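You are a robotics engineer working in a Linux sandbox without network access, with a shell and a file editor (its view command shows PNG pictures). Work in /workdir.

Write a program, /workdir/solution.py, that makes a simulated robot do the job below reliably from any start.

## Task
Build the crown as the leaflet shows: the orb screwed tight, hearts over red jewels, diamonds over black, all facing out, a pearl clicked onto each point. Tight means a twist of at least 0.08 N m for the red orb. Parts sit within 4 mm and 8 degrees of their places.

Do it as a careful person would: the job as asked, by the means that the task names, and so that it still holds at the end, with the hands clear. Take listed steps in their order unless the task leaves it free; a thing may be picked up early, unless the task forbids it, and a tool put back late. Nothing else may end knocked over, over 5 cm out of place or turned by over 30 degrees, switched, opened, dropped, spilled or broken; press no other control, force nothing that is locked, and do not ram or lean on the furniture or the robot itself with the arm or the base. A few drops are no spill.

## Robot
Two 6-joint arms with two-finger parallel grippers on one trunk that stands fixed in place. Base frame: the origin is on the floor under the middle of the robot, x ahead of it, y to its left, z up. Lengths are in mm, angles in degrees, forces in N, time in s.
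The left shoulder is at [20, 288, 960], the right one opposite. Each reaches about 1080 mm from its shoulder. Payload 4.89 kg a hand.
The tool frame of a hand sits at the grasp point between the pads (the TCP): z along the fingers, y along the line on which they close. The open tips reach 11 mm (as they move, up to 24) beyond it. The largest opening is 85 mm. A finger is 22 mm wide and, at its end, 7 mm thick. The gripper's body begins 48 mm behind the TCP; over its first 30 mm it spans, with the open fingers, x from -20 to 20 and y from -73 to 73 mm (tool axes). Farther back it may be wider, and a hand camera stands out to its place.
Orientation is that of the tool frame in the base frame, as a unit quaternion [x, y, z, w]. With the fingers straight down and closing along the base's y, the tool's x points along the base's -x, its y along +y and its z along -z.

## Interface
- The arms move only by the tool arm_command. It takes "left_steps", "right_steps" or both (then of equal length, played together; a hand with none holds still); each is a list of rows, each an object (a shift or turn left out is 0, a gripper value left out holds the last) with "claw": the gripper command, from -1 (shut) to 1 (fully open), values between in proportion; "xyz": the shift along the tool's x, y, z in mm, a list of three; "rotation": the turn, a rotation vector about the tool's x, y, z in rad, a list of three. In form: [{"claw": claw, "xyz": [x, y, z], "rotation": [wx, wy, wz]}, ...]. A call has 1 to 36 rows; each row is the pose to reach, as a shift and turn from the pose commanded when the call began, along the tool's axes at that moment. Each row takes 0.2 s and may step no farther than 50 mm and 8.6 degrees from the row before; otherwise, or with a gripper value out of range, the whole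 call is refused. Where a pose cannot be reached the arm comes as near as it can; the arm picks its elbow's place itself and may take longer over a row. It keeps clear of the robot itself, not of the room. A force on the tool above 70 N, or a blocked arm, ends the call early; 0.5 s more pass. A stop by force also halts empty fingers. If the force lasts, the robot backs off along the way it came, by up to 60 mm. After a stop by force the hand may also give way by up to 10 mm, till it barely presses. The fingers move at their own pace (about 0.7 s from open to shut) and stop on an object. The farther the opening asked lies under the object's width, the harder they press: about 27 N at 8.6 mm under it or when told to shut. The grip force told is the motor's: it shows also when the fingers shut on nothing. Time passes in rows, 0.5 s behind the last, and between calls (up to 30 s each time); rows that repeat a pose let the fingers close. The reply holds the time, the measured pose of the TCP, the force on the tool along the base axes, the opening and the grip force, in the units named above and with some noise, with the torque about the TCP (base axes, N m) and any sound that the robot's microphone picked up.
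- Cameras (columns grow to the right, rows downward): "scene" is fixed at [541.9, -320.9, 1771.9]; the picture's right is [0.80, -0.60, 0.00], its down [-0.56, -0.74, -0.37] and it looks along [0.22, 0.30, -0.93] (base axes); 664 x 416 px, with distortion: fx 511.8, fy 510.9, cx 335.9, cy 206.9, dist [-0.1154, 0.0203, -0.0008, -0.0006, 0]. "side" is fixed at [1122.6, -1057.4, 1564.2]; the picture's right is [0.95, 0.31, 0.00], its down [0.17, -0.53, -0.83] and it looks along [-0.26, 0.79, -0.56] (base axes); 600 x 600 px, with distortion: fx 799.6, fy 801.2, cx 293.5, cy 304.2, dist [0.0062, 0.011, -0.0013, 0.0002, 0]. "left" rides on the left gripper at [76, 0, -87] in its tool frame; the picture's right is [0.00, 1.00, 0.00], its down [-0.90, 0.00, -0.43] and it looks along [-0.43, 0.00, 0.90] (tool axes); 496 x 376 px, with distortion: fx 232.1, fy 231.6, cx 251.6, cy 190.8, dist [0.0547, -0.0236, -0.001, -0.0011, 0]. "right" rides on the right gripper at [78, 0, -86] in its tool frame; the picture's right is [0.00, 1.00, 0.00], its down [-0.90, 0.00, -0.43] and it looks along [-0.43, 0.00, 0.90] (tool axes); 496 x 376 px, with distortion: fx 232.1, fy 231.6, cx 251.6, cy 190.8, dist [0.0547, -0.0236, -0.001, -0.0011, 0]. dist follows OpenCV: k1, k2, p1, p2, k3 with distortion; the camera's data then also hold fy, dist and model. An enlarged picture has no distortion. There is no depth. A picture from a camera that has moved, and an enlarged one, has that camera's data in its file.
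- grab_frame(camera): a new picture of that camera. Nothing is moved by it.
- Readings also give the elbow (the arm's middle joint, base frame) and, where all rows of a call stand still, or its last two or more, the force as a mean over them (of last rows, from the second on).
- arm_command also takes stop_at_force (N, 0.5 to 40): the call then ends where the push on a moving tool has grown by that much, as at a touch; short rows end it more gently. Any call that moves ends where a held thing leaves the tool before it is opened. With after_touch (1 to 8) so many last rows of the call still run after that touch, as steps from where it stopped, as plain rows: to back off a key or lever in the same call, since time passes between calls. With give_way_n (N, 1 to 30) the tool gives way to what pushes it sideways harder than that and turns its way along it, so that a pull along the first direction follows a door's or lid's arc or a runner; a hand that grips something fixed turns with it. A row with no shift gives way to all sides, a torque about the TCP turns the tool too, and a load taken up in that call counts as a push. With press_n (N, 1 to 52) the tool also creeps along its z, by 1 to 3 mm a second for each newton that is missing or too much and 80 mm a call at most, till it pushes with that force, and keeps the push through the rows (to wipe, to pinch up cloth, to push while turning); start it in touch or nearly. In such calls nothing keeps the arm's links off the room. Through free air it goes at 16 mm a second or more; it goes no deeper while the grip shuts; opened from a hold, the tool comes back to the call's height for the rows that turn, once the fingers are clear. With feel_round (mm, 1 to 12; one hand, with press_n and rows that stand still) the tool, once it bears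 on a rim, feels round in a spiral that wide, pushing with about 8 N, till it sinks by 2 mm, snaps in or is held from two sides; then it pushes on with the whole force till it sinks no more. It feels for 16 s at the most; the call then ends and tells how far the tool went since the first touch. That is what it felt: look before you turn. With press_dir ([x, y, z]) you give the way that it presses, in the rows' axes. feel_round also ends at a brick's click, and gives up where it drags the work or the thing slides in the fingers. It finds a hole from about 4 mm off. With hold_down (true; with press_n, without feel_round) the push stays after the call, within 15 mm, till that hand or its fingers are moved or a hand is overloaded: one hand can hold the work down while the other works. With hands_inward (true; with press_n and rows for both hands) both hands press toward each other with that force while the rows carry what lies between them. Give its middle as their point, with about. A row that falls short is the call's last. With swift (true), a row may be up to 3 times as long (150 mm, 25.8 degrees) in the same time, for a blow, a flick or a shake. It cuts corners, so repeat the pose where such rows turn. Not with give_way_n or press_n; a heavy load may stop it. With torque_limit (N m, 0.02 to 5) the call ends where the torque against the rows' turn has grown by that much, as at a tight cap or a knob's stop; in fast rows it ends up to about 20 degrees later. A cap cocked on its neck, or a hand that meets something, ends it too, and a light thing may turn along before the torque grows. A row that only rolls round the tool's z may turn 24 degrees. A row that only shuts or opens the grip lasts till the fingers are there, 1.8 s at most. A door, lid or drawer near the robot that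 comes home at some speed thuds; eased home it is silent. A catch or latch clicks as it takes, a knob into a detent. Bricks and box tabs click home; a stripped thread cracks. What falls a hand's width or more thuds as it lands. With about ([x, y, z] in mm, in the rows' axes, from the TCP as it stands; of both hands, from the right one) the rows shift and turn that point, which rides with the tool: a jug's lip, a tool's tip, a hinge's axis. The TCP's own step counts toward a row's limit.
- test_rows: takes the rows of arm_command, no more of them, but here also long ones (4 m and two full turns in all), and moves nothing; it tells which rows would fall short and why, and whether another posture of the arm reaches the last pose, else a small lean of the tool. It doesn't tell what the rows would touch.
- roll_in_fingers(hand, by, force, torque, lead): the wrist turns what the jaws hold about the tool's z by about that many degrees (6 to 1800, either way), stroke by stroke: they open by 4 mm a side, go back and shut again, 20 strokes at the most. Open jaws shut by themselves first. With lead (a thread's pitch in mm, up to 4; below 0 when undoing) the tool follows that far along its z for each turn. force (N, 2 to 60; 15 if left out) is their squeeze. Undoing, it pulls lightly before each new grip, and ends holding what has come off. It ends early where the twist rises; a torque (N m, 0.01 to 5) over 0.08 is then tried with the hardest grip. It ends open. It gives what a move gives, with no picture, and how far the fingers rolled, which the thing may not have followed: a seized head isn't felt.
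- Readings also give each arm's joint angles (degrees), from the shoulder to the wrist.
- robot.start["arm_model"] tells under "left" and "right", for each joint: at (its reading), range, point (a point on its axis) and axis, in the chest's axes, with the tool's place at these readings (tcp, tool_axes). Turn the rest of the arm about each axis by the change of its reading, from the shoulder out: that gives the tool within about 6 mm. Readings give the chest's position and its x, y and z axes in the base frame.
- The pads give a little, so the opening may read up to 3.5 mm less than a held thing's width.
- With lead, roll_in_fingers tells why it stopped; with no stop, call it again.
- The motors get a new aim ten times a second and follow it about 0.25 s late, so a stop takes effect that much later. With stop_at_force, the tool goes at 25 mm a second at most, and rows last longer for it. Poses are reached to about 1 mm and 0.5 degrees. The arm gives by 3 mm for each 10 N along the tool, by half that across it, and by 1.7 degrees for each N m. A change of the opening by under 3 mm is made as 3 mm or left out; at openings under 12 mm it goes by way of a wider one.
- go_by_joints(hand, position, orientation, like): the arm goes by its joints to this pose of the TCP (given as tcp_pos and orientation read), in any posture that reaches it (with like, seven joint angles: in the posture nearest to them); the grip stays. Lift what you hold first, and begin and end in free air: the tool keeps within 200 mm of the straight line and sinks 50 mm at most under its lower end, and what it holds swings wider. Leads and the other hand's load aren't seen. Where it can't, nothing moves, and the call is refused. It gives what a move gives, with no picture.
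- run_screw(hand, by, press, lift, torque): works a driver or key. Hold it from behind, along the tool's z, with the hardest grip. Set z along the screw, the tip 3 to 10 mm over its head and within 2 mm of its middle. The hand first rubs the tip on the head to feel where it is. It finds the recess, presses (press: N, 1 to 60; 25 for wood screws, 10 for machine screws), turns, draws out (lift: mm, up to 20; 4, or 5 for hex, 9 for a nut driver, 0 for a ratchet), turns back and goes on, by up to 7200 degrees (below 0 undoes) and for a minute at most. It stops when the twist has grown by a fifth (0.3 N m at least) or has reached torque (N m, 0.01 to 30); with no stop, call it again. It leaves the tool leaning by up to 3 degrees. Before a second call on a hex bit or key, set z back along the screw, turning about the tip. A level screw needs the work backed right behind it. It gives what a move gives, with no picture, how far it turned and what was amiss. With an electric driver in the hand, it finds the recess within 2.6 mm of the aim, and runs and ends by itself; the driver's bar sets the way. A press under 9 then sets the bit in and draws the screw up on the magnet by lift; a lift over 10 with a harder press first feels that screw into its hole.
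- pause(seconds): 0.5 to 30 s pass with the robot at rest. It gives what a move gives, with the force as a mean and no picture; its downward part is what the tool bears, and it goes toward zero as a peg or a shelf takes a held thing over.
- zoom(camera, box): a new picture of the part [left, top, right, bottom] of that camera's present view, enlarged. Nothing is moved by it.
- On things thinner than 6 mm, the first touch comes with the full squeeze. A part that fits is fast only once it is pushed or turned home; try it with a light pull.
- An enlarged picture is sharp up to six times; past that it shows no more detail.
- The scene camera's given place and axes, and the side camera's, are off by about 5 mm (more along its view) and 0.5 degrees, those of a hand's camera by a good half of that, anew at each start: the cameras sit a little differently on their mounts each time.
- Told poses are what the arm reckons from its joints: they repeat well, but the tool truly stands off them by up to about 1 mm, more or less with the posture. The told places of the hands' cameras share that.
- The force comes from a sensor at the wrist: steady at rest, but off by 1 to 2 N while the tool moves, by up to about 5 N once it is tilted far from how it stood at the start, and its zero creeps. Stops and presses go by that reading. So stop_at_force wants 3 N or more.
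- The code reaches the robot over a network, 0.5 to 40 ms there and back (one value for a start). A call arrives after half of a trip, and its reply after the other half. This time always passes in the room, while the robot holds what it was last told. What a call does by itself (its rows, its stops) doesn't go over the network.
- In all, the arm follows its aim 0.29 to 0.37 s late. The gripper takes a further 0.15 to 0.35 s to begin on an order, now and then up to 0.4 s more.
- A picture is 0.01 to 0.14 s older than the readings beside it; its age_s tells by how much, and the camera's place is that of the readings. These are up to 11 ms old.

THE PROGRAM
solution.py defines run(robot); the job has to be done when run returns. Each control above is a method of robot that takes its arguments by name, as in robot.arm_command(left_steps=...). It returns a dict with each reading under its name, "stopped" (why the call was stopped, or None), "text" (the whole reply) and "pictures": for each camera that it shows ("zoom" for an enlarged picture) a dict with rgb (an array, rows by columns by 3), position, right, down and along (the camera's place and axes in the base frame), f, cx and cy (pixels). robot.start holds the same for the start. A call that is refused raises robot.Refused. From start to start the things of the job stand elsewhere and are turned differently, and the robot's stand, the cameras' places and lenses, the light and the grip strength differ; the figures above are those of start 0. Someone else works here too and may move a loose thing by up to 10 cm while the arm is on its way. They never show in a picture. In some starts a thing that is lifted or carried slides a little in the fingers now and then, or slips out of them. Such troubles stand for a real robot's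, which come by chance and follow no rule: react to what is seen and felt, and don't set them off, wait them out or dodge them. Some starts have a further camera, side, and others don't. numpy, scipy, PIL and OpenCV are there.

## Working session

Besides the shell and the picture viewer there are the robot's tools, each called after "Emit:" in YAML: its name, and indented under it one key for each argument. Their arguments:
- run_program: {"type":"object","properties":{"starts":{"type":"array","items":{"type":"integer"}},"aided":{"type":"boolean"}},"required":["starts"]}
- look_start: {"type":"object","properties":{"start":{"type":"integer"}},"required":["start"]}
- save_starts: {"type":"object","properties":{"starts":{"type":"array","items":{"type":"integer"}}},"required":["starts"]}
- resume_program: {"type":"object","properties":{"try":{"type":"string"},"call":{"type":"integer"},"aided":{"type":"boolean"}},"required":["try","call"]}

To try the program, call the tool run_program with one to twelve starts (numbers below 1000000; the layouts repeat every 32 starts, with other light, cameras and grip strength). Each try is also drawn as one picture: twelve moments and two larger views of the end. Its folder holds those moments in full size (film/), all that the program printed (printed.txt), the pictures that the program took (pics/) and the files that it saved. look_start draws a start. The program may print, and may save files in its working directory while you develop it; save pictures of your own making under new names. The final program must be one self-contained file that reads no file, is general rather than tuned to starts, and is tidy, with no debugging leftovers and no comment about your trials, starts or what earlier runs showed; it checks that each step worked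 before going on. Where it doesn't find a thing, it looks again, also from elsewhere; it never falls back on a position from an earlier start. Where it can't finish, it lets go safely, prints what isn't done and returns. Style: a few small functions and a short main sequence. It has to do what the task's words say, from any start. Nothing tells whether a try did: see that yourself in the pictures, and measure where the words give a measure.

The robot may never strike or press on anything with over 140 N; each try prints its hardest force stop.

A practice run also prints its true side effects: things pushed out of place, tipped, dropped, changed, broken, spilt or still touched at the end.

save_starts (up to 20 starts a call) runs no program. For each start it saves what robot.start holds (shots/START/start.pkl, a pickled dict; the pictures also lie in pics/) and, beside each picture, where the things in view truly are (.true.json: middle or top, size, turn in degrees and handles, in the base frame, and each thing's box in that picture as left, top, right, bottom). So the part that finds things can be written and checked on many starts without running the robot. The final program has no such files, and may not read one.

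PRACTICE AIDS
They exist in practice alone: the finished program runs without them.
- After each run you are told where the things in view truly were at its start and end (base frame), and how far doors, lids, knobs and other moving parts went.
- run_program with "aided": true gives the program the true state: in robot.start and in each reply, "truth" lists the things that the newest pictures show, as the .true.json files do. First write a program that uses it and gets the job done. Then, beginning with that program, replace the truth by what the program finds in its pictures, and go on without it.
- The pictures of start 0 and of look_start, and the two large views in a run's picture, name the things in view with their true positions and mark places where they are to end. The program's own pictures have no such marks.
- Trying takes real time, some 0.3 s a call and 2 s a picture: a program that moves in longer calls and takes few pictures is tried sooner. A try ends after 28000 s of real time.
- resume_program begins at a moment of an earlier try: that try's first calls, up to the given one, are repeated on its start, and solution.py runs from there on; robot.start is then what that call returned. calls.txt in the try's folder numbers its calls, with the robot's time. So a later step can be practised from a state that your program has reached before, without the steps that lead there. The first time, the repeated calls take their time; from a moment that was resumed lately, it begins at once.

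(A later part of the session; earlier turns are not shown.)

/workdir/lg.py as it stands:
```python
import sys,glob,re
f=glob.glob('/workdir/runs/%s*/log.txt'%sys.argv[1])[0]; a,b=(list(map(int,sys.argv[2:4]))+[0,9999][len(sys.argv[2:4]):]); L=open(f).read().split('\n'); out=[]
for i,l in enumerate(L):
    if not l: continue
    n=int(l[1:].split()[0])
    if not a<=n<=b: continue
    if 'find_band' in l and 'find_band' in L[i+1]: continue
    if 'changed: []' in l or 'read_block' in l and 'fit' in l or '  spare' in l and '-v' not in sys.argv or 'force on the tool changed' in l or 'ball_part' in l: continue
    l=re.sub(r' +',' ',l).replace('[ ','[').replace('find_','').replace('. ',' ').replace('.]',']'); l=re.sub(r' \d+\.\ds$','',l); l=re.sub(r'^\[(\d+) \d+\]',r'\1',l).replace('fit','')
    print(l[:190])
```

```bash
cd /workdir && cat runs/035_start1046/printed.txt | head -40; python3 lg.py 035_start1046 | head -90
```

```text
DROP pearl h 35 v 0 at [ 850. -370.] ends [[-35.0, 61.0, 10.0]]
DROP pearl h 35 v 125 at [ 910. -390.] ends [[37.0, -89.0, 9.0]]
DROP pearl h 35 v 225 at [ 930. -350.] ends [[51.0, -98.0, 9.0]]
DROP pearl h 140 v 0 at [ 830. -310.] ends [[-145.0, 95.0, 9.0]]
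T the pearl is not where it was expected
T the pearl is not where it was expected
DROP orb h 35 v 0 at [ 850. -330.] ends [[-19.0, -1.0, 19.0]]
T there is no free way for the right hand
T max() iterable argument is empty
T max() iterable argument is empty
T max() iterable argument is empty
T max() iterable argument is empty
T max() iterable argument is empty
T max() iterable argument is empty
T max() iterable argument is empty
T max() iterable argument is empty
T max() iterable argument is empty
T max() iterable argument is empty
T max() iterable argument is empty
T max() iterable argument is empty
T max() iterable argument is empty
T max() iterable argument is empty
0 == survey; left: o s h h h d d d p p p p p p
4 001_calibrate_pads q 0.90 d [-2 2.4 3.2] [-0.2 0.1 0.2]
5 002_calibrate_pads q 0.92 d [-3 -4.7 1.5] [-0.1 0.1 0.1]
8 004_band_band q 0.72 d [-0.2 0 0.1] [0 0.1 0.2] err [-0.5 0.8 -0.2] dyaw 0.5 lean 0.3/0
11 005__band q 0.51 d [-5.6 2.2 0 ] [0 -0 -0] err [-4.3 5.5 -0.2] dyaw 0.5 lean 0.3/0
14 006_inspect_block_block q 0.55 d [-1.2 -0.4 -0 ] [-0 0 0.4] err [-0.1 -0.6 0.5] dyaw 0.4 lean 0.0/0
14 read_block 
14 -> [('heart', -172), ('diamond', -172), ('heart', -172)]
18 007_inspect_block_block q 0.58 d [-0 -3 -0.1] [0 0 -0.2] err [0 -1 0.4] dyaw -0.2 lean 0.0/0
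18 read_block 
18 -> [('diamond', 180), ('diamond', 180), ('heart', 180)]
18 == survey; left: o s h h h d d d p p p p p p
21 take 0.36 right pearl at [640 -236 751] tilt 15 roll -5 -> [640 -236 751] tilt 15 roll -5
23 008_ball_pearl q 0.85 err [0.3 -0.5 -0.7] dyaw 0.0 lean 0.0/0
25 touch False off [-0.3 -0.2 0.1] F [-0.1 -0.1 0.1] Tz 0.04 w 31.5
27 -> (True, 17.6)
34 changed: [('pearl', [815, -309, 750], -38, 0)]
34 == survey; left: o s h h h d d d p p p p p p
35 take 0.28 right pearl at [748 -276 751] tilt 15 roll -1 -> [748 -276 751] tilt 15 roll -1
38 009_ball_pearl q 0.84 err [0.3 0.2 -0.5] dyaw 0.0 lean 0.0/0
40 touch False off [0.6 0.1 -0 ] F [0.1 0.6 0.2] Tz 0.0 w 31.9
42 -> (True, 17.2)
50 changed: [('pearl', [947, -479, 749], 33, 82)]
50 == survey; left: o s h h h d d d p p p p p p
51 take 0.22 right pearl at [814 -308 751] tilt 15 roll 2 -> [814 -308 751] tilt 15 roll 2
54 010_ball_pearl q 0.85 err [-0.1 -0.4 -0.4] dyaw 0.0 lean 0.0/0
56 touch False off [0.2 0.5 0.2] F [0.2 0.8 0.3] Tz -0.02 w 31.9
58 -> (True, 17.6)
65 changed: [('pearl', [981, -448, 749], -93, 71)]
65 == survey; left: o s h h h d d d p p p p p p
66 take 0.07 right pearl at [978 -444 751] tilt 15 roll -0 -> [978 -444 751] tilt 15 roll -0
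69 011_ball_pearl q 0.61 err [-2.1 0.8 -0.2] dyaw 0.0 lean 0.0/71
71 touch False off [-0.1 -0.1 -0 ] F [0.1 0.6 0.5] Tz 0.03 w 32.3
73 -> (True, 17.6)
75 ! ['heard: thud']
79 changed: [('pearl', [685, -215, 749], 143, 139)]
79 == survey; left: o s h h h d d d p p p p p p
80 spot_changes pearl
80 -> [[686.0, -216.0]]
90 012_match_pearl [686 -216] (array([686 , -216.4, 746.1]), np.float64(0.0), 'err [1 -1.4 -1.9] dyaw 0.0 lean 180.0/139')
91 013_ball_pearl q 0.57 err [0.2 1.1 -0.4] dyaw 0.0 lean 79.1/139
91 take 0.03 right pearl at [944 -474 751] tilt 15 roll -61 -> [944 -474 751] tilt 15 roll -61
93 014_ball_pearl q 0.65 err [-0.2 0.9 -0.3] dyaw 0.0 lean 80.2/82
93 -> (False, 31.5)
93 == survey; left: o s h h h d d d p p p p p p
96 spot_changes pearl
96 -> [[686.0, -216.0]]
106 015_match_pearl [686 -216] (array([686.2, -216.4, 746.2]), np.float64(0.0), 'err [1.2 -1.4 -1.8] dyaw 0.0 lean 180.0/139')
107 016_ball_pearl q 0.59 err [0.2 1.1 -0.3] dyaw 0.0 lean 79.1/139
107 take -0.04 right pearl at [685 -214.9 748.9] tilt 30 roll -95 -> [685 -214.9 748.9] tilt 30 roll -95
110 017_ball_pearl q 0.70 err [0.1 0.6 -0.6] dyaw 0.0 lean 79.3/139
110 -> (False, 31.9)
110 == survey; left: o s h h h d d d p p p p p p
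113 spot_changes pearl
113 -> [[686.0, -216.0]]
123 018_match_pearl [686 -216] (array([686 , -216.5, 746.9]), np.float64(0.0), 'err [1 -1.5 -1.1] dyaw 0.0 lean 180.0/139')
124 019_ball_pearl q 0.57 err [-0 1.3 -0.3] dyaw 0.0 lean 79.1/139
124 take -0.07 right pearl at [684.9 -214.7 748.9] tilt 30 roll -95 -> [684.9 -214.7 748.9] tilt 30 roll -95
127 020_ball_pearl q 0.07 err [-0 1.3 -0.3] dyaw 0.0 lean 79.1/139
129 == survey; left: o s h h h d d d p p p p p p
134 021_inspect_block_block q 0.55 d [0.1 0.1 -0 ] [-0 0 0] err [-0.1 -0.5 0.5] dyaw 0.4 lean 0.0/0
134 read_block 
134 -> [('heart', -172), ('diamond', -172), ('heart', -172)]
138 022_inspect_block_block q 0.56 d [-0.5 0.1 -0.1] [0 0 -0] err [-0.5 -0.9 0.4] dyaw -0.3 lean 0.0/0
138 read_block 
138 -> [('diamond', 180), ('diamond', 180), ('heart', 180)]
138 spot_changes pearl
138 -> [[686.0, -216.0]]
149 023_match_pearl [686 -216] (array([685.9, -216.5, 746.2]), np.float64(0.0), 'err [0.9 -1.5 -1.8] dyaw 0.0 lean 180.0/139')
150 024_ball_pearl q 0.58 err [-0 1 -0.4] dyaw 0.0 lean 79.1/139
150 take -0.08 right pearl at [684.9 -214.9 748.8] tilt 30 roll -95 -> [684.9 -214.9 748.8] tilt 30 roll -95
153 025_ball_pearl q 0.70 err [0.2 0.3 -0.5] dyaw 0.0 lean 80.1/139
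153 -> (False, 31.5)
153 == survey; left: o s h h h d d d p p p p p p
156 spot_changes pearl
156 -> [[686.0, -216.0]]
166 026_match_pearl [686 -216] (array([685.9, -216.4, 746.5]), np.float64(0.0), 'err [0.9 -1.4 -1.5] dyaw 0.0 lean 180.0/139')
167 027_ball_pearl q 0.58 err [0.1 1.2 -0.3] dyaw 0.0 lean 79.1/139
167 take -0.06 right pearl at [685 -214.8 748.9] tilt 30 roll -95 -> [685 -214.8 748.9] tilt 30 roll -95
170 028_ball_pearl q 0.70 err [0.4 0.6 -0.7] dyaw 0.0 lean 79.1/139
170 -> (False, 31.9)
170 == survey; left: o s h h h d d d p p p p p p
173 spot_changes pearl
173 -> [[686.0, -216.0]]
183 029_match_pearl [686 -216] (array([686 , -216.4, 746.6]), np.float64(0.0), 'err [1 -1.4 -1.4] dyaw 0.0 lean 180.0/139')
184 030_ball_pearl q 0.59 err [0.2 1.2 -0.3] dyaw 0.0 lean 79.1/139
184 take -0.07 right pearl at [685.1 -214.8 748.9] tilt 30 roll -95 -> [685.1 -214.8 748.9] tilt 30 roll -95
187 031_ball_pearl q 0.06 err [0.2 1.2 -0.3] dyaw 0.0 lean 79.1/139
189 == survey; left: o s h h h d d d p p p p p p
194 032_inspect_block_block q 0.56 d [0 -0.2 -0 ] [-0 0 0] err [0 -0.7 0.5] dyaw 0.4 lean 0.0/0
```

```bash
cd /workdir && cat runs/035_start1031/printed.txt | head -40; python3 lg.py 035_start1031 | grep -n -i -E "ball|take|PRINT|survey" | head -70
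```

```text
DROP pearl h 35 v 0 at [ 990. -450.] ends [[107.0, 49.0, 9.0]]
DROP pearl h 35 v 125 at [ 970. -150.] ends [[6.0, -15.0, 9.0]]
DROP pearl h 35 v 225 at [ 990. -450.] ends [[10.0, -113.0, 9.0]]
T the pearl is not where it was expected
T the pearl is not where it was expected
T the pearl is not where it was expected
T the pearl is not where it was expected
T the pearl is not where it was expected
T the pearl is not where it was expected
T the pearl is not where it was expected
T the pearl is not where it was expected
T the orb is not where it was expected
T there is no free way for the left hand
T max() iterable argument is empty
T max() iterable argument is empty
T max() iterable argument is empty
T max() iterable argument is empty
T max() iterable argument is empty
T max() iterable argument is empty
T max() iterable argument is empty
T max() iterable argument is empty
T max() iterable argument is empty
T max() iterable argument is empty
T max() iterable argument is empty
T max() iterable argument is empty
T max() iterable argument is empty
T max() iterable argument is empty
T max() iterable argument is empty
1:0 == survey; left: o s h h h d d d p p p p p p
12:19 == survey; left: o s h h h d d d p p p p p p
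13:21 take 0.17 right pearl at [872 -398 751] tilt 15 roll -2 -> [872 -398 751] tilt 15 roll -2
14:24 008_ball_pearl q 0.85 err [0.2 0.7 -0.2] dyaw 0.0 lean 0.0/0
18:35 == survey; left: o s h h h d d d p p p p p p
19:36 take -0.02 right pearl at [954 -322 751] tilt 0 roll 2 -> [954 -322 751] tilt 0 roll 2
20:39 009_ball_pearl q 0.85 err [-1 0.8 -0.1] dyaw 0.0 lean 0.0/0
24:50 == survey; left: o s h h h d d d p p p p p p
25:51 take 0.04 right pearl at [970 -160 751] tilt 15 roll 2 -> [970 -160 751] tilt 15 roll 2
26:54 010_ball_pearl q 0.74 err [0.2 0.4 -0 ] dyaw 0.0 lean 80.0/139
28:54 == survey; left: o s h h h d d d p p p p p p
29:57 take -0.19 right pearl at [1088 -406 751] tilt 38 roll -3 -> [1088 -406 751] tilt 38 roll -3
30:60 011_ball_pearl q 0.68 err [0.1 -0.4 -0.1] dyaw 0.0 lean 79.0/71
32:60 == survey; left: o s h h h d d d p p p p p p
33:63 take -0.21 right pearl at [1008 -28 751] tilt 38 roll 24 -> [1008 -28 751] tilt 38 roll 24
34:66 012_ball_pearl q 0.83 err [-0.2 0.5 0 ] dyaw 0.0 lean 0.0/0
38:79 == survey; left: o s h h h d d d p p p p p p
39:80 take 0.04 right pearl at [990 -562 751] tilt 15 roll 7 -> [990 -562 751] tilt 15 roll 7
40:83 013_ball_pearl q 0.90 err [-0.1 0.8 -0 ] dyaw 0.0 lean 79.1/71
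42:83 == survey; left: o s h h h d d d p p p p p p
43:86 take -0.39 right pearl at [975.4 -164.1 749.2] tilt 30 roll 130 -> [975.4 -164.1 749.2] tilt 30 roll 130
44:89 014_ball_pearl q 0.09 err [0.2 0.4 -0 ] dyaw 0.0 lean 80.0/139
45:91 == survey; left: o s h h h d d d p p p p p p
52:101 take -0.39 right pearl at [975.4 -164.1 749.2] tilt 30 roll 130 -> [975.4 -164.1 749.2] tilt 30 roll 130
53:104 017_ball_pearl q 0.03 err [0.2 0.4 -0 ] dyaw 0.0 lean 80.0/139
54:106 == survey; left: o s h h h d d d p p p p p p
61:116 take -0.39 right pearl at [975.4 -164.1 749.2] tilt 30 roll 130 -> [975.4 -164.1 749.2] tilt 30 roll 130
62:119 020_ball_pearl q 0.04 err [0.2 0.4 -0 ] dyaw 0.0 lean 80.0/139
63:121 == survey; left: o s h h h d d d p p p p p p
70:131 take -0.39 right pearl at [975.4 -164.1 749.2] tilt 30 roll 130 -> [975.4 -164.1 749.2] tilt 30 roll 130
71:134 023_ball_pearl q 0.05 err [0.2 0.4 -0 ] dyaw 0.0 lean 80.0/139
72:136 == survey; left: o s h h h d d d p p p p p p
79:146 take -0.39 right pearl at [975.4 -164.1 749.2] tilt 30 roll 130 -> [975.4 -164.1 749.2] tilt 30 roll 130
80:149 026_ball_pearl q 0.02 err [0.2 0.4 -0 ] dyaw 0.0 lean 80.0/139
81:151 == survey; left: o s h h h d d d p p p p p p
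88:162 take -0.39 right pearl at [975.4 -164.1 749.2] tilt 30 roll 130 -> [975.4 -164.1 749.2] tilt 30 roll 130
89:165 029_ball_pearl q 0.03 err [0.2 0.4 -0 ] dyaw 0.0 lean 80.0/139
90:167 == survey; left: o s h h h d d d p p p p p p
97:177 take -0.39 right pearl at [975.4 -164.1 749.2] tilt 30 roll 130 -> [975.4 -164.1 749.2] tilt 30 roll 130
98:180 032_ball_pearl q 0.05 err [0.2 0.4 -0 ] dyaw 0.0 lean 80.0/139
99:182 == survey; left: o s h h h d d d p p p p p p
106:192 take -0.39 right pearl at [975.4 -164.1 749.2] tilt 30 roll 130 -> [975.4 -164.1 749.2] tilt 30 roll 130
107:195 035_ball_pearl q 0.06 err [0.2 0.4 -0 ] dyaw 0.0 lean 80.0/139
108:197 == survey; left: o s h h h d d d p p p p p p
115:207 take 0.33 left orb at [662 200 754.9] tilt 15 roll -2 -> [662 200 754.9] tilt 15 roll -2
116:210 038_ball_orb q 0.04 err [22 60 -3.5] dyaw 0.0 lean 0.0/83
117:212 == survey; left: o s h h h d d d p p p p p p
125:221 take 0.32 left orb at [644 130 754.9] tilt 15 roll 5 -> [644 130 754.9] tilt 15 roll 5
126:225 041_ball_orb q 0.81 err [-0.3 -0.2 0.2] dyaw 0.0 lean 82.5/83
128:225 == survey; left: o s h h h d d d p p p p p p
129:228 take 0.15 left orb at [640.2 135.4 754.8] tilt 55 roll -35 -> [640.2 135.4 754.8] tilt 55 roll -35
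130:231 042_ball_orb q 0.82 err [0.2 -0.9 0.6] dyaw 0.0 lean 82.7/83
133:237 == survey; left: o s h h h d d d p p p p p p
135:242 == survey; left: o s h h h d d d p p p p p p
136:245 == survey; left: o s h h h d d d p p p p p p
137:248 == survey; left: o s h h h d d d p p p p p p
138:251 == survey; left: o s h h h d d d p p p p p p
139:254 == survey; left: o s h h h d d d p p p p p p
140:257 == survey; left: o s h h h d d d p p p p p p
141:260 == survey; left: o s h h h d d d p p p p p p
142:263 == survey; left: o s h h h d d d p p p p p p
143:266 == survey; left: o s h h h d d d p p p p p p
144:269 == survey; left: o s h h h d d d p p p p p p
145:272 == survey; left: o s h h h d d d p p p p p p
146:275 == survey; left: o s h h h d d d p p p p p p
147:278 == survey; left: o s h h h d d d p p p p p p
148:281 == survey; left: o s h h h d d d p p p p p p
```

```bash
cd /workdir && cat src/b_parts.py src/f_find.py
```

```text
# ---------------------------------------------------------------- the parts, as sets of convex pieces

def box(xs, ys, zs):
    return np.array(list(itertools.product(xs, ys, zs)), float)


def lathe(*rings, count=36):
    """A body of revolution round z through the given (radius, height) rings."""
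    a = np.linspace(0, 2 * np.pi, count, endpoint=False)
    return np.vstack([np.c_[r * np.cos(a), r * np.sin(a), np.full(count, z)] for r, z in rings])


def around(step, piece):
    return [carry(yaw(angle), piece) for angle in range(0, 360, step)]


def sphere(radius):
    return lathe(*[(radius * np.sin(a), radius * np.cos(a)) for a in np.linspace(0, np.pi, 31)], count=60)


def plate(levels):
    """Slabs of a point's plate, 4 thick, between the given (half width, height) levels."""
    return [np.vstack([box([-2, 2], [-w, w], [z]) for w, z in pair]) for pair in zip(levels, levels[1:])]


def tab():
    return [box([-2, 2], [-8, 8], [-TAB, 0])]


def finial(top):
    return [lathe((3.6, top - 11.3), (5.5, top - 8.2), (5.5, top - 6.5)), lathe((2.5, top - 6.5), (2.5, top - 0.6), (1.9, top))]


KIT = {"orb": 1, "heart": 3, "diamond": 3, "pearl": 6}
COLOUR = {"orb": "red", "heart": "gold", "diamond": "gold", "pearl": "pale"}
RIM, SLOT_RADIUS, WASHER, STUD = 46.0, 76.0, 63.5, 72.5
TAB, PIN, BLOCK_SEAT, BLOCK_PITCH = 20.0, 6.5, 27.0, 70.0
HEIGHT = {"heart": 84.5, "diamond": 62.5}      # from a point's shoulder to the top of its pin
PROFILE = {"heart": [(32.8, 0), (32.8, 5.8), (19.2, 22), (9.6, 46.7), (3.6, 73.2)],
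           "diamond": [(32.8, 0), (32.8, 5.8), (19.2, 15), (8.9, 34.8), (3.6, 51.2)]}
RADIUS = {"orb": 14.9, "pearl": 9.0}
FOOT = {"orb": 23.8, "pearl": 11.0}            # from a ball's middle to the underside of its gold foot
FOOT_RADIUS = {"orb": 12.0, "pearl": 7.0}
LYING = {"orb": 82.5, "pearl": 79.0}           # how far a ball's axis leans when it lies on its side

# Origins: a point's shoulder (x out of its face), a ball's middle, and the table under the band
# (x toward a red jewel) or under a block (x the way its points face).
SHAPES = {
    "heart": tab() + plate(PROFILE["heart"]) + finial(HEIGHT["heart"]),
    "diamond": tab() + plate(PROFILE["diamond"]) + finial(HEIGHT["diamond"]),
    "orb": [sphere(RADIUS["orb"]), lathe((11.8, -FOOT["orb"]), (11.8, -13))],
    "pearl": [sphere(RADIUS["pearl"]), lathe((6.5, -FOOT["pearl"]), (7.1, -6))],
    "band": around(12, box([83, 86], [-9, 9], [0, RIM])) + around(12, box([86, 91], [-9, 9], [0, 16]))
            + around(60, box([69.5, 83], [-11.5, 11.5], [RIM - TAB, RIM]))
            + [lathe((64, 17), (56, 39), (40, 52), (13, WASHER), (3, STUD))],
    "block": [box([-105, 105], [-36, 36], [0, 7])]
             + [box([x - 8, x + 8], [-30, 30], [7, 27]) for x in (-BLOCK_PITCH, 0, BLOCK_PITCH)],
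}


def band_top():
    """The faces of the band that look up: the rim, the slots' housings and the washer."""
    edge = box([82.9, 86.1], [0], [RIM])
    return (around(6, np.r_[edge, carry(yaw(6), edge)]) + around(60, box([69.5, 83.4], [-11.5, 11.5], [RIM]))
            + [lathe((12.9, WASHER))])


def point_top(kind):
    """The faces of a point that look up: the plate's two narrow edges and the finial."""
    levels = PROFILE[kind][1:]
    return [np.vstack([box([-2, 2], [side * w], [z]) for w, z in pair])
            for pair in zip(levels, levels[1:]) for side in (1, -1)] + finial(HEIGHT[kind])


# What the cameras look for: pieces with their materials.
MODELS = {
    "heart": [(piece, "gold") for piece in SHAPES["heart"][1:]],
    "diamond": [(piece, "gold") for piece in SHAPES["diamond"][1:]],
    "whole heart": [(piece, "gold") for piece in SHAPES["heart"]],
    "whole diamond": [(piece, "gold") for piece in SHAPES["diamond"]],
    "held heart": [(piece, "gold") for piece in point_top("heart")],
    "held diamond": [(piece, "gold") for piece in point_top("diamond")],
    "orb": list(zip(SHAPES["orb"], ("glossy red", "gold"))),
    "pearl": list(zip(SHAPES["pearl"], ("white", "gold"))),
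    "band": [(piece, "gold") for piece in band_top()],
    "block": [(piece, "wood") for piece in SHAPES["block"]],
    "pads": [(box([11], [44.25 * side, 49.35 * side], [-26.35, 7.9]), "pad") for side in (1, -1)],
}


def top_surface(pieces, step):
    """Points on the upper side of a shape, on a grid of the given step."""
    cloud = []
    for piece in pieces:
        faces = ConvexHull(piece).equations
        low, high = piece.min(0), piece.max(0)
        grid = box(*[np.linspace(low[i], high[i], int((high[i] - low[i]) / step) + 2) for i in (0, 1)], [0])
        upper = faces[faces[:, 2] > 1e-6]
        grid[:, 2] = (-(grid @ upper[:, :3].T + upper[:, 3]) / upper[:, 2]).min(1)
        cloud.append(grid[(grid @ faces[:, :3].T + faces[:, 3]).max(1) < 0.1])
    return np.vstack(cloud + [piece[::max(1, len(piece) // 80)] for piece in pieces])


CLOUDS = {kind: top_surface(pieces, 6 if kind in ("band", "block") else 3) for kind, pieces in SHAPES.items()}


class Thing:
    """Something on the table, or riding on its parent: a hand, a block, the band or a point."""

    def __init__(self, kind, pose, parent=None):
        self.kind, self.parent, self.pose = kind, parent, pose
        self.seen = False  # by a hand's camera, where it is now
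        self.spot = place(pose)  # where the last look over the table showed it

    @property
    def pose(self):
        return self.parent.pose @ self.local if self.parent else self.local

    @pose.setter
    def pose(self, pose):
        self.local = inv(self.parent.pose) @ pose if self.parent else pose

    def attach(self, parent):
        self.parent, self.pose = parent, self.pose

    def rides_on(self, other):
        return self is other or (self.parent is not None and self.parent.rides_on(other))

    def cloud(self):
        return carry(self.pose, CLOUDS[self.kind])


def flat(heading):
    """A point lying on its back, with its tip toward the heading."""
    return yaw(heading) @ pitch(90) @ yaw(180)


def fallen(thing):
    """Whether a thing is a loose point that lies more or less flat."""
    return thing.kind in HEIGHT and thing.parent is None and not askew(thing)


def askew(part):
    """Whether a loose part is a point that stands steeply, or a ball that is (or has to be taken to be) upside down."""
    return part.parent is None and (lean(part.pose) > 170 if part.kind in RADIUS else part.pose[2, 0] < 0.6)


def hangs(thing):
    """Whether a held thing is a point that is pinched by its collar, not by its faces."""
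    return thing.kind in HEIGHT and abs(thing.local[1, 0]) < 0.8


def collar(kind):
    return np.array([0, 0, HEIGHT[kind] - PIN - 3.5])


def slot_pose(band, index):
    """Where a point's shoulder belongs; the even slots are over red jewels."""
    return band @ yaw(60 * index) @ shift(SLOT_RADIUS, 0, RIM)


# ---------------------------------------------------------------- finding things

KIT_SPREAD = 560.0  # what lies farther from the band belongs to another kit


def spot_things(picture):
    """The band, the blocks and the loose balls, roughly, from a picture of the table."""
    def off_block(x, y):
        return np.maximum(abs(x) - 105, abs(y) - 36)

    things, level = [], Map(picture, RIM)
    for cell in level.peaks(level.ring("red", 16, 50) * level.ring("gold", 72, 90), 0.05, 2000):
        things.append(Thing("band", shift(*level.points[cell][:2], TABLE)))
    for kind, material, height, shine in (("orb", "red", RADIUS["orb"], 0), ("pearl", "white", FOOT["pearl"], 1.6)):
        level, size = Map(picture, height), RADIUS[kind]
        score = level.ring(material, 0, 0.7 * size) - 2 * level.ring(material, size + 4, size + 9)
        score *= level.ring("cloth", size + 3, size + 10)
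        score *= cv2.GaussianBlur(level.rgb[..., 2], (0, 0), 1.5) > shine * cv2.GaussianBlur(level.rgb[..., 2], (0, 0), 7)
        things += [Thing(kind, shift(*level.points[cell])) for cell in level.peaks(score, 0.35, 2 * size)]
    level, angles = Map(picture, 10, step=3.0), range(0, 180, 4)
    scores = np.array([level.mean("wood", lambda x, y: off_block(x, y) < 0, 130, angle)
                       * level.mean("cloth", lambda x, y: abs(off_block(x, y) - 8) < 6, 130, angle) for angle in angles])
    for cell in level.peaks(scores.max(0), 0.58, 90)[:2]:
        things.append(Thing("block", shift(*level.points[cell][:2], TABLE) @ yaw(angles[scores.argmax(0)[cell]])))
    return [thing for thing in things if norm(place(thing.pose) - place(things[0].pose)) < KIT_SPREAD]


def spot_changes(picture, earlier, kind, things):
    """Places where something of a part's colour has turned up since the earlier picture, the plainest first."""
    changes = copy.deepcopy(picture)
    hide_alike(changes, kind, things, 3)
    changes.rgb *= ((norm(picture.rgb - earlier.rgb, axis=-1) > 20) & (changes.hidden == 0))[..., None]
    level = Map(changes, 15)
    return [level.points[cell] for cell in level.peaks(level.ring(COLOUR[kind], 0, RADIUS.get(kind, 15)), 0.15, 80)[:3]]


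def hide_alike(picture, kind, things, margin):
    """Hides the known things that have the colour of a part of this kind."""
    for thing in things:
        if thing.kind == "band":
            picture.hide(thing.pose, SHAPES["band"][-1:] if kind == "orb" else SHAPES["band"][:-1], margin)
        elif COLOUR.get(thing.kind) == COLOUR[kind]:
            picture.hide(thing.pose, SHAPES[thing.kind], margin)


def walls(table):
    """A cloud along the far edges of the table, where a wall may stand."""
    corners = cv2.boxPoints(cv2.minAreaRect(table[:, :2].astype(np.float32)))
    cloud = []
    for a, b in zip(corners, np.roll(corners, 1, axis=0)):
        if abs(azimuth((a + b) / 2 - corners.mean(0))) < 72:
            cloud += [[*spot, TABLE + height] for spot in np.linspace(1.5 * a - 0.5 * b, 1.5 * b - 0.5 * a, 60)
                      for height in range(0, 750, 50) if norm(spot) < 1300]
    return np.reshape(cloud, (-1, 3))


def spot_clutter(picture, things):
    """A cloud over whatever else stands on the table, and the places where the cloth lies open."""
    level = Map(picture, 0, step=4.0)
    cloth = cv2.morphologyEx((level.mask("cloth") > 0.3).astype(np.uint8), cv2.MORPH_OPEN, np.ones((3, 3)))
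    table = cv2.fillConvexPoly(np.zeros_like(cloth), cv2.convexHull(cv2.findNonZero(cloth)), 1)
    known = np.zeros(picture.rgb.shape[:2], np.uint8)
    for thing in things:
        hull = cv2.convexHull(picture.project(thing.cloud()).round().astype(np.int32))
        cv2.polylines(cv2.fillConvexPoly(known, hull, 1), [hull], True, 1, 10)
    known = cv2.remap(known, picture.project(level.points).astype(np.float32), None, cv2.INTER_NEAREST)
    other = cv2.morphologyEx((1 - cloth) * (1 - known), cv2.MORPH_OPEN, np.ones((3, 3)))
    heights = np.minimum(25 + 2 * level.step * cv2.distanceTransform(other, cv2.DIST_L2, 3), 265)
    inside = (other * cv2.erode(table, np.ones((5, 5))))[::2, ::2] > 0
    room, inland = [level.step * cv2.distanceTransform(mask, cv2.DIST_L2, 3)[::5, ::5] for mask in (cloth, table)]
    clutter = (level.points + heights[..., None] * [0, 0, 1])[::2, ::2][inside]
    return np.r_[clutter, walls(level.points[table > 0])], level.points[::5, ::5][(room > 50) & (inland > 70)]


def settle_on(picture, thing, spread, least, pivot=(0, 0, 0), tries=8, model=None):
    """Corrects the thing's pose from the picture, or raises Trouble if it is not there."""
    pose, share = fit(picture, thing.pose, model or MODELS[thing.kind], spread, pivot, tries)
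    if share < least:
        thing.seen = False
        raise Trouble(f"the {thing.kind} is not where it was expected")
    thing.pose = pose


def find_band(hand, band, riders, spread):
    """Corrects the band's pose; the riders are the things that stand on it or are held before it."""
    picture = hand.look(carry(band.pose, lathe((88, RIM), (88, 22))), 5 + 2 * spread)
    picture.hide(hand.pose, hand_pieces(hand.width)[:10])
    band.pose = levelled(band.pose)
    if spread > 3:
        settle_on(picture, band, (spread, spread, 1, 0.2, 0.2, 0.5), 0.15, (0, 0, RIM), tries=12)
        frame = np.r_[box([71], np.linspace(-10, 10, 5), [RIM]), box([73.5, 76.5, 79.5], [-10.4, 10.4], [RIM])]
        turns = np.arange(-30, 30)
        marks = np.array([np.vstack([carry(band.pose @ yaw(turn + a), frame) for a in range(0, 360, 60)]) for turn in turns])
        bright = (picture.shows(marks, "gold") * picture.sample(picture.project(marks)).max(-1)).mean(1)
        band.pose = band.pose @ yaw(turns[bright.argmax()])
    for thing in riders:
        picture.hide(thing.pose, SHAPES[thing.kind])
    settle_on(picture, band, (2, 2, 1, 0.2, 0.2, 3), 0.35, (0, 0, RIM), tries=4)
    return picture


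def read_jewels(picture, band):
    """Turns the band's frame so that its x points at a red jewel."""
    votes = 0
    for index in range(6):
        jewel = slot_pose(band.pose, index) @ shift(12, 0, -16)
        sight = carry(inv(jewel), place(picture.view))
        if sight[0] > 0.15 * norm(sight):
            votes += (-1) ** index * (2 * picture.shows(carry(jewel, box([0], [-2, 0, 2], [-2, 0, 2])), "red").mean() - 1)
    if abs(votes) < 0.4:
        raise Trouble("the jewels cannot be told apart")
    band.pose = band.pose @ yaw(0 if votes > 0 else 60)


def shows_back(picture, pose):
    """Whether the side of a point that its x leaves is plain gold, without an emblem."""
    return picture.shows(carry(pose, box([3], [-3, 0, 3], [11, 14, 17])), "gold").mean() > 0.5


def read_block(picture, block):
    """The points that stand in the block: their outlines tell their kind, their emblems the way they face."""
    points = []
    for x in (-BLOCK_PITCH, 0, BLOCK_PITCH):
        seat = block.pose @ shift(x, 0, BLOCK_SEAT)
        seat = seat @ yaw(0 if carry(inv(seat), place(picture.view))[0] > 0 else 180)
        fits = {kind: fit(picture, seat, MODELS[kind], (1.5, 1.5, 0.5, 1, 1, 1), tries=2) for kind in HEIGHT}
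        kind = max(fits, key=lambda kind: fits[kind][1])
        pose, share = fits[kind]
        if share > 0.3:
            points.append(Thing(kind, seat @ yaw(180 * shows_back(picture, pose)), block))
    return points


def find_ball(hand, ball):
    """Corrects the pose of a loose ball; one that neither stands nor lies on the table is taken to be upside down."""
    kind, picture = ball.kind, hand.look(place(ball.pose), 42)
    size, material = RADIUS[kind], MODELS[kind][0][1]
    picture.hide(hand.pose, hand_pieces(hand.width)[:4], 0)
    level = Map(picture, place(ball.pose)[2] - TABLE, place(ball.pose)[:2], (45, 45), 1.0)
    cells = level.peaks(level.ring(material, 0, size) - level.ring(material, size + 3, size + 8), 0.4, 20)
    rough = min([level.points[cell] for cell in cells], key=lambda p: norm(p - place(ball.pose)), default=place(ball.pose))
    middle, roundness = fit(picture, shift(*rough), MODELS[kind][:1], (4, 4, 8, 1, 1, 1), tries=6)
    sight = place(middle) - place(picture.view)

    def resting(height):
        return shift(*(place(picture.view) + sight * (TABLE + height - picture.view[2, 3]) / sight[2]))

    fits = [fit(picture, resting(FOOT[kind]), MODELS[kind], (1.5, 1.5, 0.7, 0.1, 0.1, 0.1), tries=2)]
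    fits += [fit(picture, resting(size) @ yaw(a) @ pitch(LYING[kind]), MODELS[kind], (0.7, 1.5, 1.5, 10, 0.5, 0.1), tries=1)
             for a in range(0, 360, 20)]
    pose, share = max(fits, key=lambda result: result[1] + 0.04 * result[0][:3, 2] @ ball.pose[:3, 2])
    upturned = resting(size) @ pitch(180)
    if picture.shows(carry(upturned, lathe((0.8 * FOOT_RADIUS[kind], -FOOT[kind]))), "gold").mean() > 0.7 > share:
        pose = upturned
    elif roundness > 0.45 and (share < 0.35 or middle[2, 3] > TABLE + FOOT[kind] + 3 and share < 0.6):
        pose = shift(*place(middle)) @ pitch(180)
    elif share < 0.35:
        raise Trouble(f"the {kind} is not where it was expected")
    ball.pose = pose


def put_on_table(picture, point):
    """A picture tells distance poorly, so a point that seems to lie on the table is slid along the line of sight onto it."""
    height, sight = point.cloud()[:, 2].min() - TABLE, carry(point.pose, [0, 0, 25]) - place(picture.view)
    if height < 4:
        point.pose = shift(*(-sight * height / sight[2])) @ point.pose


def find_point(hand, point, least=0.25):
    """Corrects the pose of a point that stands in a slot or lies about; returns the picture."""
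    picture = hand.look(carry(point.pose, np.vstack(SHAPES[point.kind])), 10)
    if fallen(point):
        picture.hide(hand.pose, hand_pieces(hand.width)[:4])
        settle_on(picture, point, (2, 2, 2, 2, 3, 3), least, (0, 0, 25), model=MODELS["whole " + point.kind])
        put_on_table(picture, point)
    else:
        settle_on(picture, point, (2, 2, 1, 1.5, 1.5, 2), least)
    point.seen = True
    return picture


def colour_mask(picture, kind, things, scale):
    """How much each pixel speaks for a stray point, or for a stray ball's middle; scale is in pixels per mm."""
    hide_alike(picture, kind, things, int(scale) + 1)
    mask = (likeness(picture.rgb, COLOUR[kind]) * (1 - 0.4 * picture.hidden)).astype(np.float32)
    if kind in HEIGHT:
        return mask
    span = np.arange(-int(1.4 * RADIUS[kind] * scale), int(1.4 * RADIUS[kind] * scale) + 1) / (RADIUS[kind] * scale)
    disc, ring = np.hypot(span, span[:, None]) < 1, abs(np.hypot(span, span[:, None]) - 1.25) < 0.15
    return cv2.filter2D(mask, -1, disc / disc.sum() - ring / ring.sum())


def rim_marks(kind, out):
    """Points round a point's outline, that far outside it."""
    levels = [(-out, -TAB - out), (8, -TAB - out), (8, -out), (32.8, -out), *PROFILE[kind][1:], (-out, HEIGHT[kind] + out)]
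    corners = [(0, width + out, height) for width, height in levels]
    half = np.vstack([np.linspace(a, b, 3, endpoint=False) for a, b in zip(corners, corners[1:])])
    return np.r_[half, half * [1, -1, 1]]


def match_colour(pictures, kind, spot, things):
    """Searches all poses near the spot for the one at which a stray part covers just its own colour in all pictures."""
    def colour(points):
        return np.mean([cv2.remap(mask, picture.project(points).astype(np.float32), None, cv2.INTER_LINEAR)
                        for picture, mask in zip(pictures, masks)], axis=0) * (points[..., 2] > TABLE - 3)

    masks = [colour_mask(picture, kind, things, picture.focal[0] / norm(spot - place(picture.view))) for picture in pictures]
    marks, weights, middle = np.zeros((1, 3)), np.ones(1), np.array([0, 0, 20 * (kind in HEIGHT)])
    if kind in HEIGHT:
        marks = np.r_[rim_marks(kind, -1), rim_marks(kind, 4)] - middle
        weights = np.repeat([2, -0.8], len(marks) // 2) / len(marks)
    random = np.random.default_rng(0)
    places = random.uniform([*spot[:2] - 100, TABLE], [*spot[:2] + 100, TABLE + 90], (600, 600, 3))
    places, turns = places.reshape(-1, 3)[np.argsort(-colour(places).ravel())[:2000]], Rotation.random(2000, 0)
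    for size in np.geomspace(1, 0.02, 26):
        parents = np.arange(12 * len(places)) // 12
        steps = size * random.normal(size=(len(parents), 6)) * (np.arange(len(parents)) % 12 > 0)[:, None]
        places, turns = places[parents] + 6 * steps[:, :3], Rotation.from_rotvec(0.4 * steps[:, 3:]) * turns[parents]
        scores = colour(places[:, None] + marks @ turns.inv().as_matrix()) @ weights
        best = scores.reshape(-1, 12).argmax(1) + np.arange(0, len(scores), 12)
        best = best[np.argsort(-scores[best])[:int(0.82 * len(best)) + 4]]
        places, turns = places[best], turns[best]
    if scores.max() < (0.48 if kind in HEIGHT else 0.4):
        raise Trouble(f"the stray {kind} cannot be made out")
    pose = shift(*places[0]) @ (spin(turns[0].as_rotvec(degrees=True)) @ shift(*-middle) if kind in HEIGHT else pitch(180))
    return Thing(kind, pose @ yaw(180 * (pose[2, 0] < 0)))


def find_pin(hand, point):
    """Corrects the pose of a mounted point, and with it the band's, from over its pin."""
    top = (0, 0, HEIGHT[point.kind] - PIN)
    before, band = carry(point.pose, top), point.parent
    picture = hand.look(before, 24)
    picture.hide(hand.pose, hand_pieces(hand.width)[:4])
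    picture.hide(hand.held.pose, SHAPES["pearl"])
    seen = Thing(point.kind, levelled(point.pose, RIM))
    band.seen = False
    settle_on(picture, seen, (3, 3, 0.3, 1, 1, 1.5), 0.3, top, 12)
    band.pose = shift(*(carry(seen.pose, top) - before)[:2]) @ band.pose
    band.seen = True


def likely_slides(picture, point):
    """A few guesses at how a point has slid and turned between the pads, by where its collar and its wings show."""
    (wing, wing_top), top = PROFILE[point.kind][1], HEIGHT[point.kind] - PIN
    ring, steps = lathe((1, 0), count=12), np.array([1.2, 3, 6, 10])
    gold = np.r_[ring * 4.4 + [0, 0, top], box([0], np.r_[wing - steps, steps - wing], [wing_top + 1])]
    bare = np.r_[ring[abs(ring[:, 0]) > 0.6] * 6.6 + [0, 0, top - 1],
                 box([0], np.r_[wing + steps, -steps - wing], [wing_top / 2])]
    spread = np.ones((1, int(1.5 * picture.focal[0] / 100) * 2 + 1))
    wide, plain = cv2.dilate(likeness(picture.rgb, "gold"), spread), likeness(picture.rgb, "gold")
    slides, options = box([0], np.arange(-18, 19), np.arange(-44, 20, 2)), []
    for turn in np.arange(-60, 61, 1.5):
        turned = shift(z=25) @ spin([turn, 0, 0]) @ shift(z=-25)
        marks = np.r_[gold, bare]
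        pixels = picture.project(carry(point.pose, carry(turned, marks) + slides[:, None])).astype(np.float32)
        seen = np.where(marks[:, 2] > 20, *[cv2.remap(mask, pixels, None, cv2.INTER_LINEAR) for mask in (plain, wide)])
        scores = seen @ np.r_[np.ones(len(gold)), -np.ones(len(bare))] - 0.01 * (norm(slides, axis=1) + abs(turn))
        options.append((scores.max(), shift(*slides[scores.argmax()]) @ turned))
    guesses = []
    for _, slide in sorted(options, key=lambda option: -option[0]):
        if all(differs(slide, guess, 100, 5) for guess in guesses):
            guesses.append(slide)
    return guesses[:3]


def wing_ends(picture, pose, kind):
    """How well the gold along a held point's edge ends where this pose has the tips of its wings."""
    pixels = picture.project(carry(pose, SHAPES[kind][1] * [0, 1, 1]))
    ends, steps = pixels[[pixels[:, 1].argmin(), pixels[:, 1].argmax()]], np.linspace(-2, 2, 21)
    strips = picture.sample(ends[:, None] + 0.03 * steps[:, None] * (ends[::-1] - ends)[:, None])
    return (np.maximum(likeness(strips, "gold"), likeness(strips, "gleam")) * steps * np.exp(-steps ** 2 / 2)).mean()


def find_held_ball(hand):
    """The pads keep a ball midway between them, but it may slide along them and turn about them."""
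    ball, model = hand.held, MODELS[hand.held.kind]
    ball.local = shift(y=-ball.local[1, 3]) @ ball.local
    picture = hand.look(place(ball.pose), FOOT[ball.kind] + 16)
    picture.hide(hand.pose, hand_pieces(hand.width - 2)[:2], 4)
    square = yaw(azimuth(ball.local[1, :3]) - 90)
    unmoved = fit(picture, ball.pose @ square, model, (0.3, 0.2, 0.3, 0.5, 1, 0.1), tries=1)[1]
    pose = fit(picture, ball.pose @ square, model[:1], (2.5, 0.2, 2.5, 0.1, 0.1, 0.1), tries=6)[0]
    pose, share = fit(picture, pose, model, (0.1, 0.1, 0.1, 1, 12, 0.1), tries=8)
    if share > max(0.35, unmoved + 0.15):
        ball.pose = pose @ inv(square)


def find_hanging_point(hand):
    """A point that is pinched by its collar shows its face to the camera, and may swing and spin."""
    point = hand.held
    picture = hand.look(carry(point.pose, np.vstack(SHAPES[point.kind])), 20)
    picture.hide(hand.pose, hand_pieces(hand.width)[:4])
    settle_on(picture, point, (1.5, 1, 1.5, 2, 8, 5), 0.35, collar(point.kind), 20, MODELS["whole " + point.kind])


def find_held_point(hand):
    """The pads keep the plate flat, with or without its raised emblem between them, but it may slide."""
    point = hand.held
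    point.pose = point.pose @ shift(inv(point.local)[0, 3] - np.clip(hand.width / 2 - 2, 0, 1))
    picture = hand.look(carry(point.pose, np.vstack(SHAPES[point.kind])), 16)
    fits = [fit(picture, point.pose @ slide, MODELS["held " + point.kind], (0.3, 1.5, 3, 2, 0.4, 0.6), (0, 0, 25), 3)
            for slide in [np.eye(4)] + likely_slides(picture, point)]
    pose, share = fits[np.argmax([share + 0.03 * (rank < 2) for rank, (_, share) in enumerate(fits)])]
    if share < 0.4:
        raise Trouble(f"the {point.kind} in the fingers cannot be made out")
    pivot = shift(*collar(point.kind))
    swings = {turn: pose @ pivot @ spin([turn, 0, 0]) @ inv(pivot) for turn in np.arange(-12, 12.1, 0.2)}
    point.pose = swings[max(swings, key=lambda turn: wing_ends(picture, swings[turn], point.kind) - abs(turn) / 1200)]


def find_held(hand):
    (find_held_ball if hand.held.kind in RADIUS else find_hanging_point if hangs(hand.held) else find_held_point)(hand)
```

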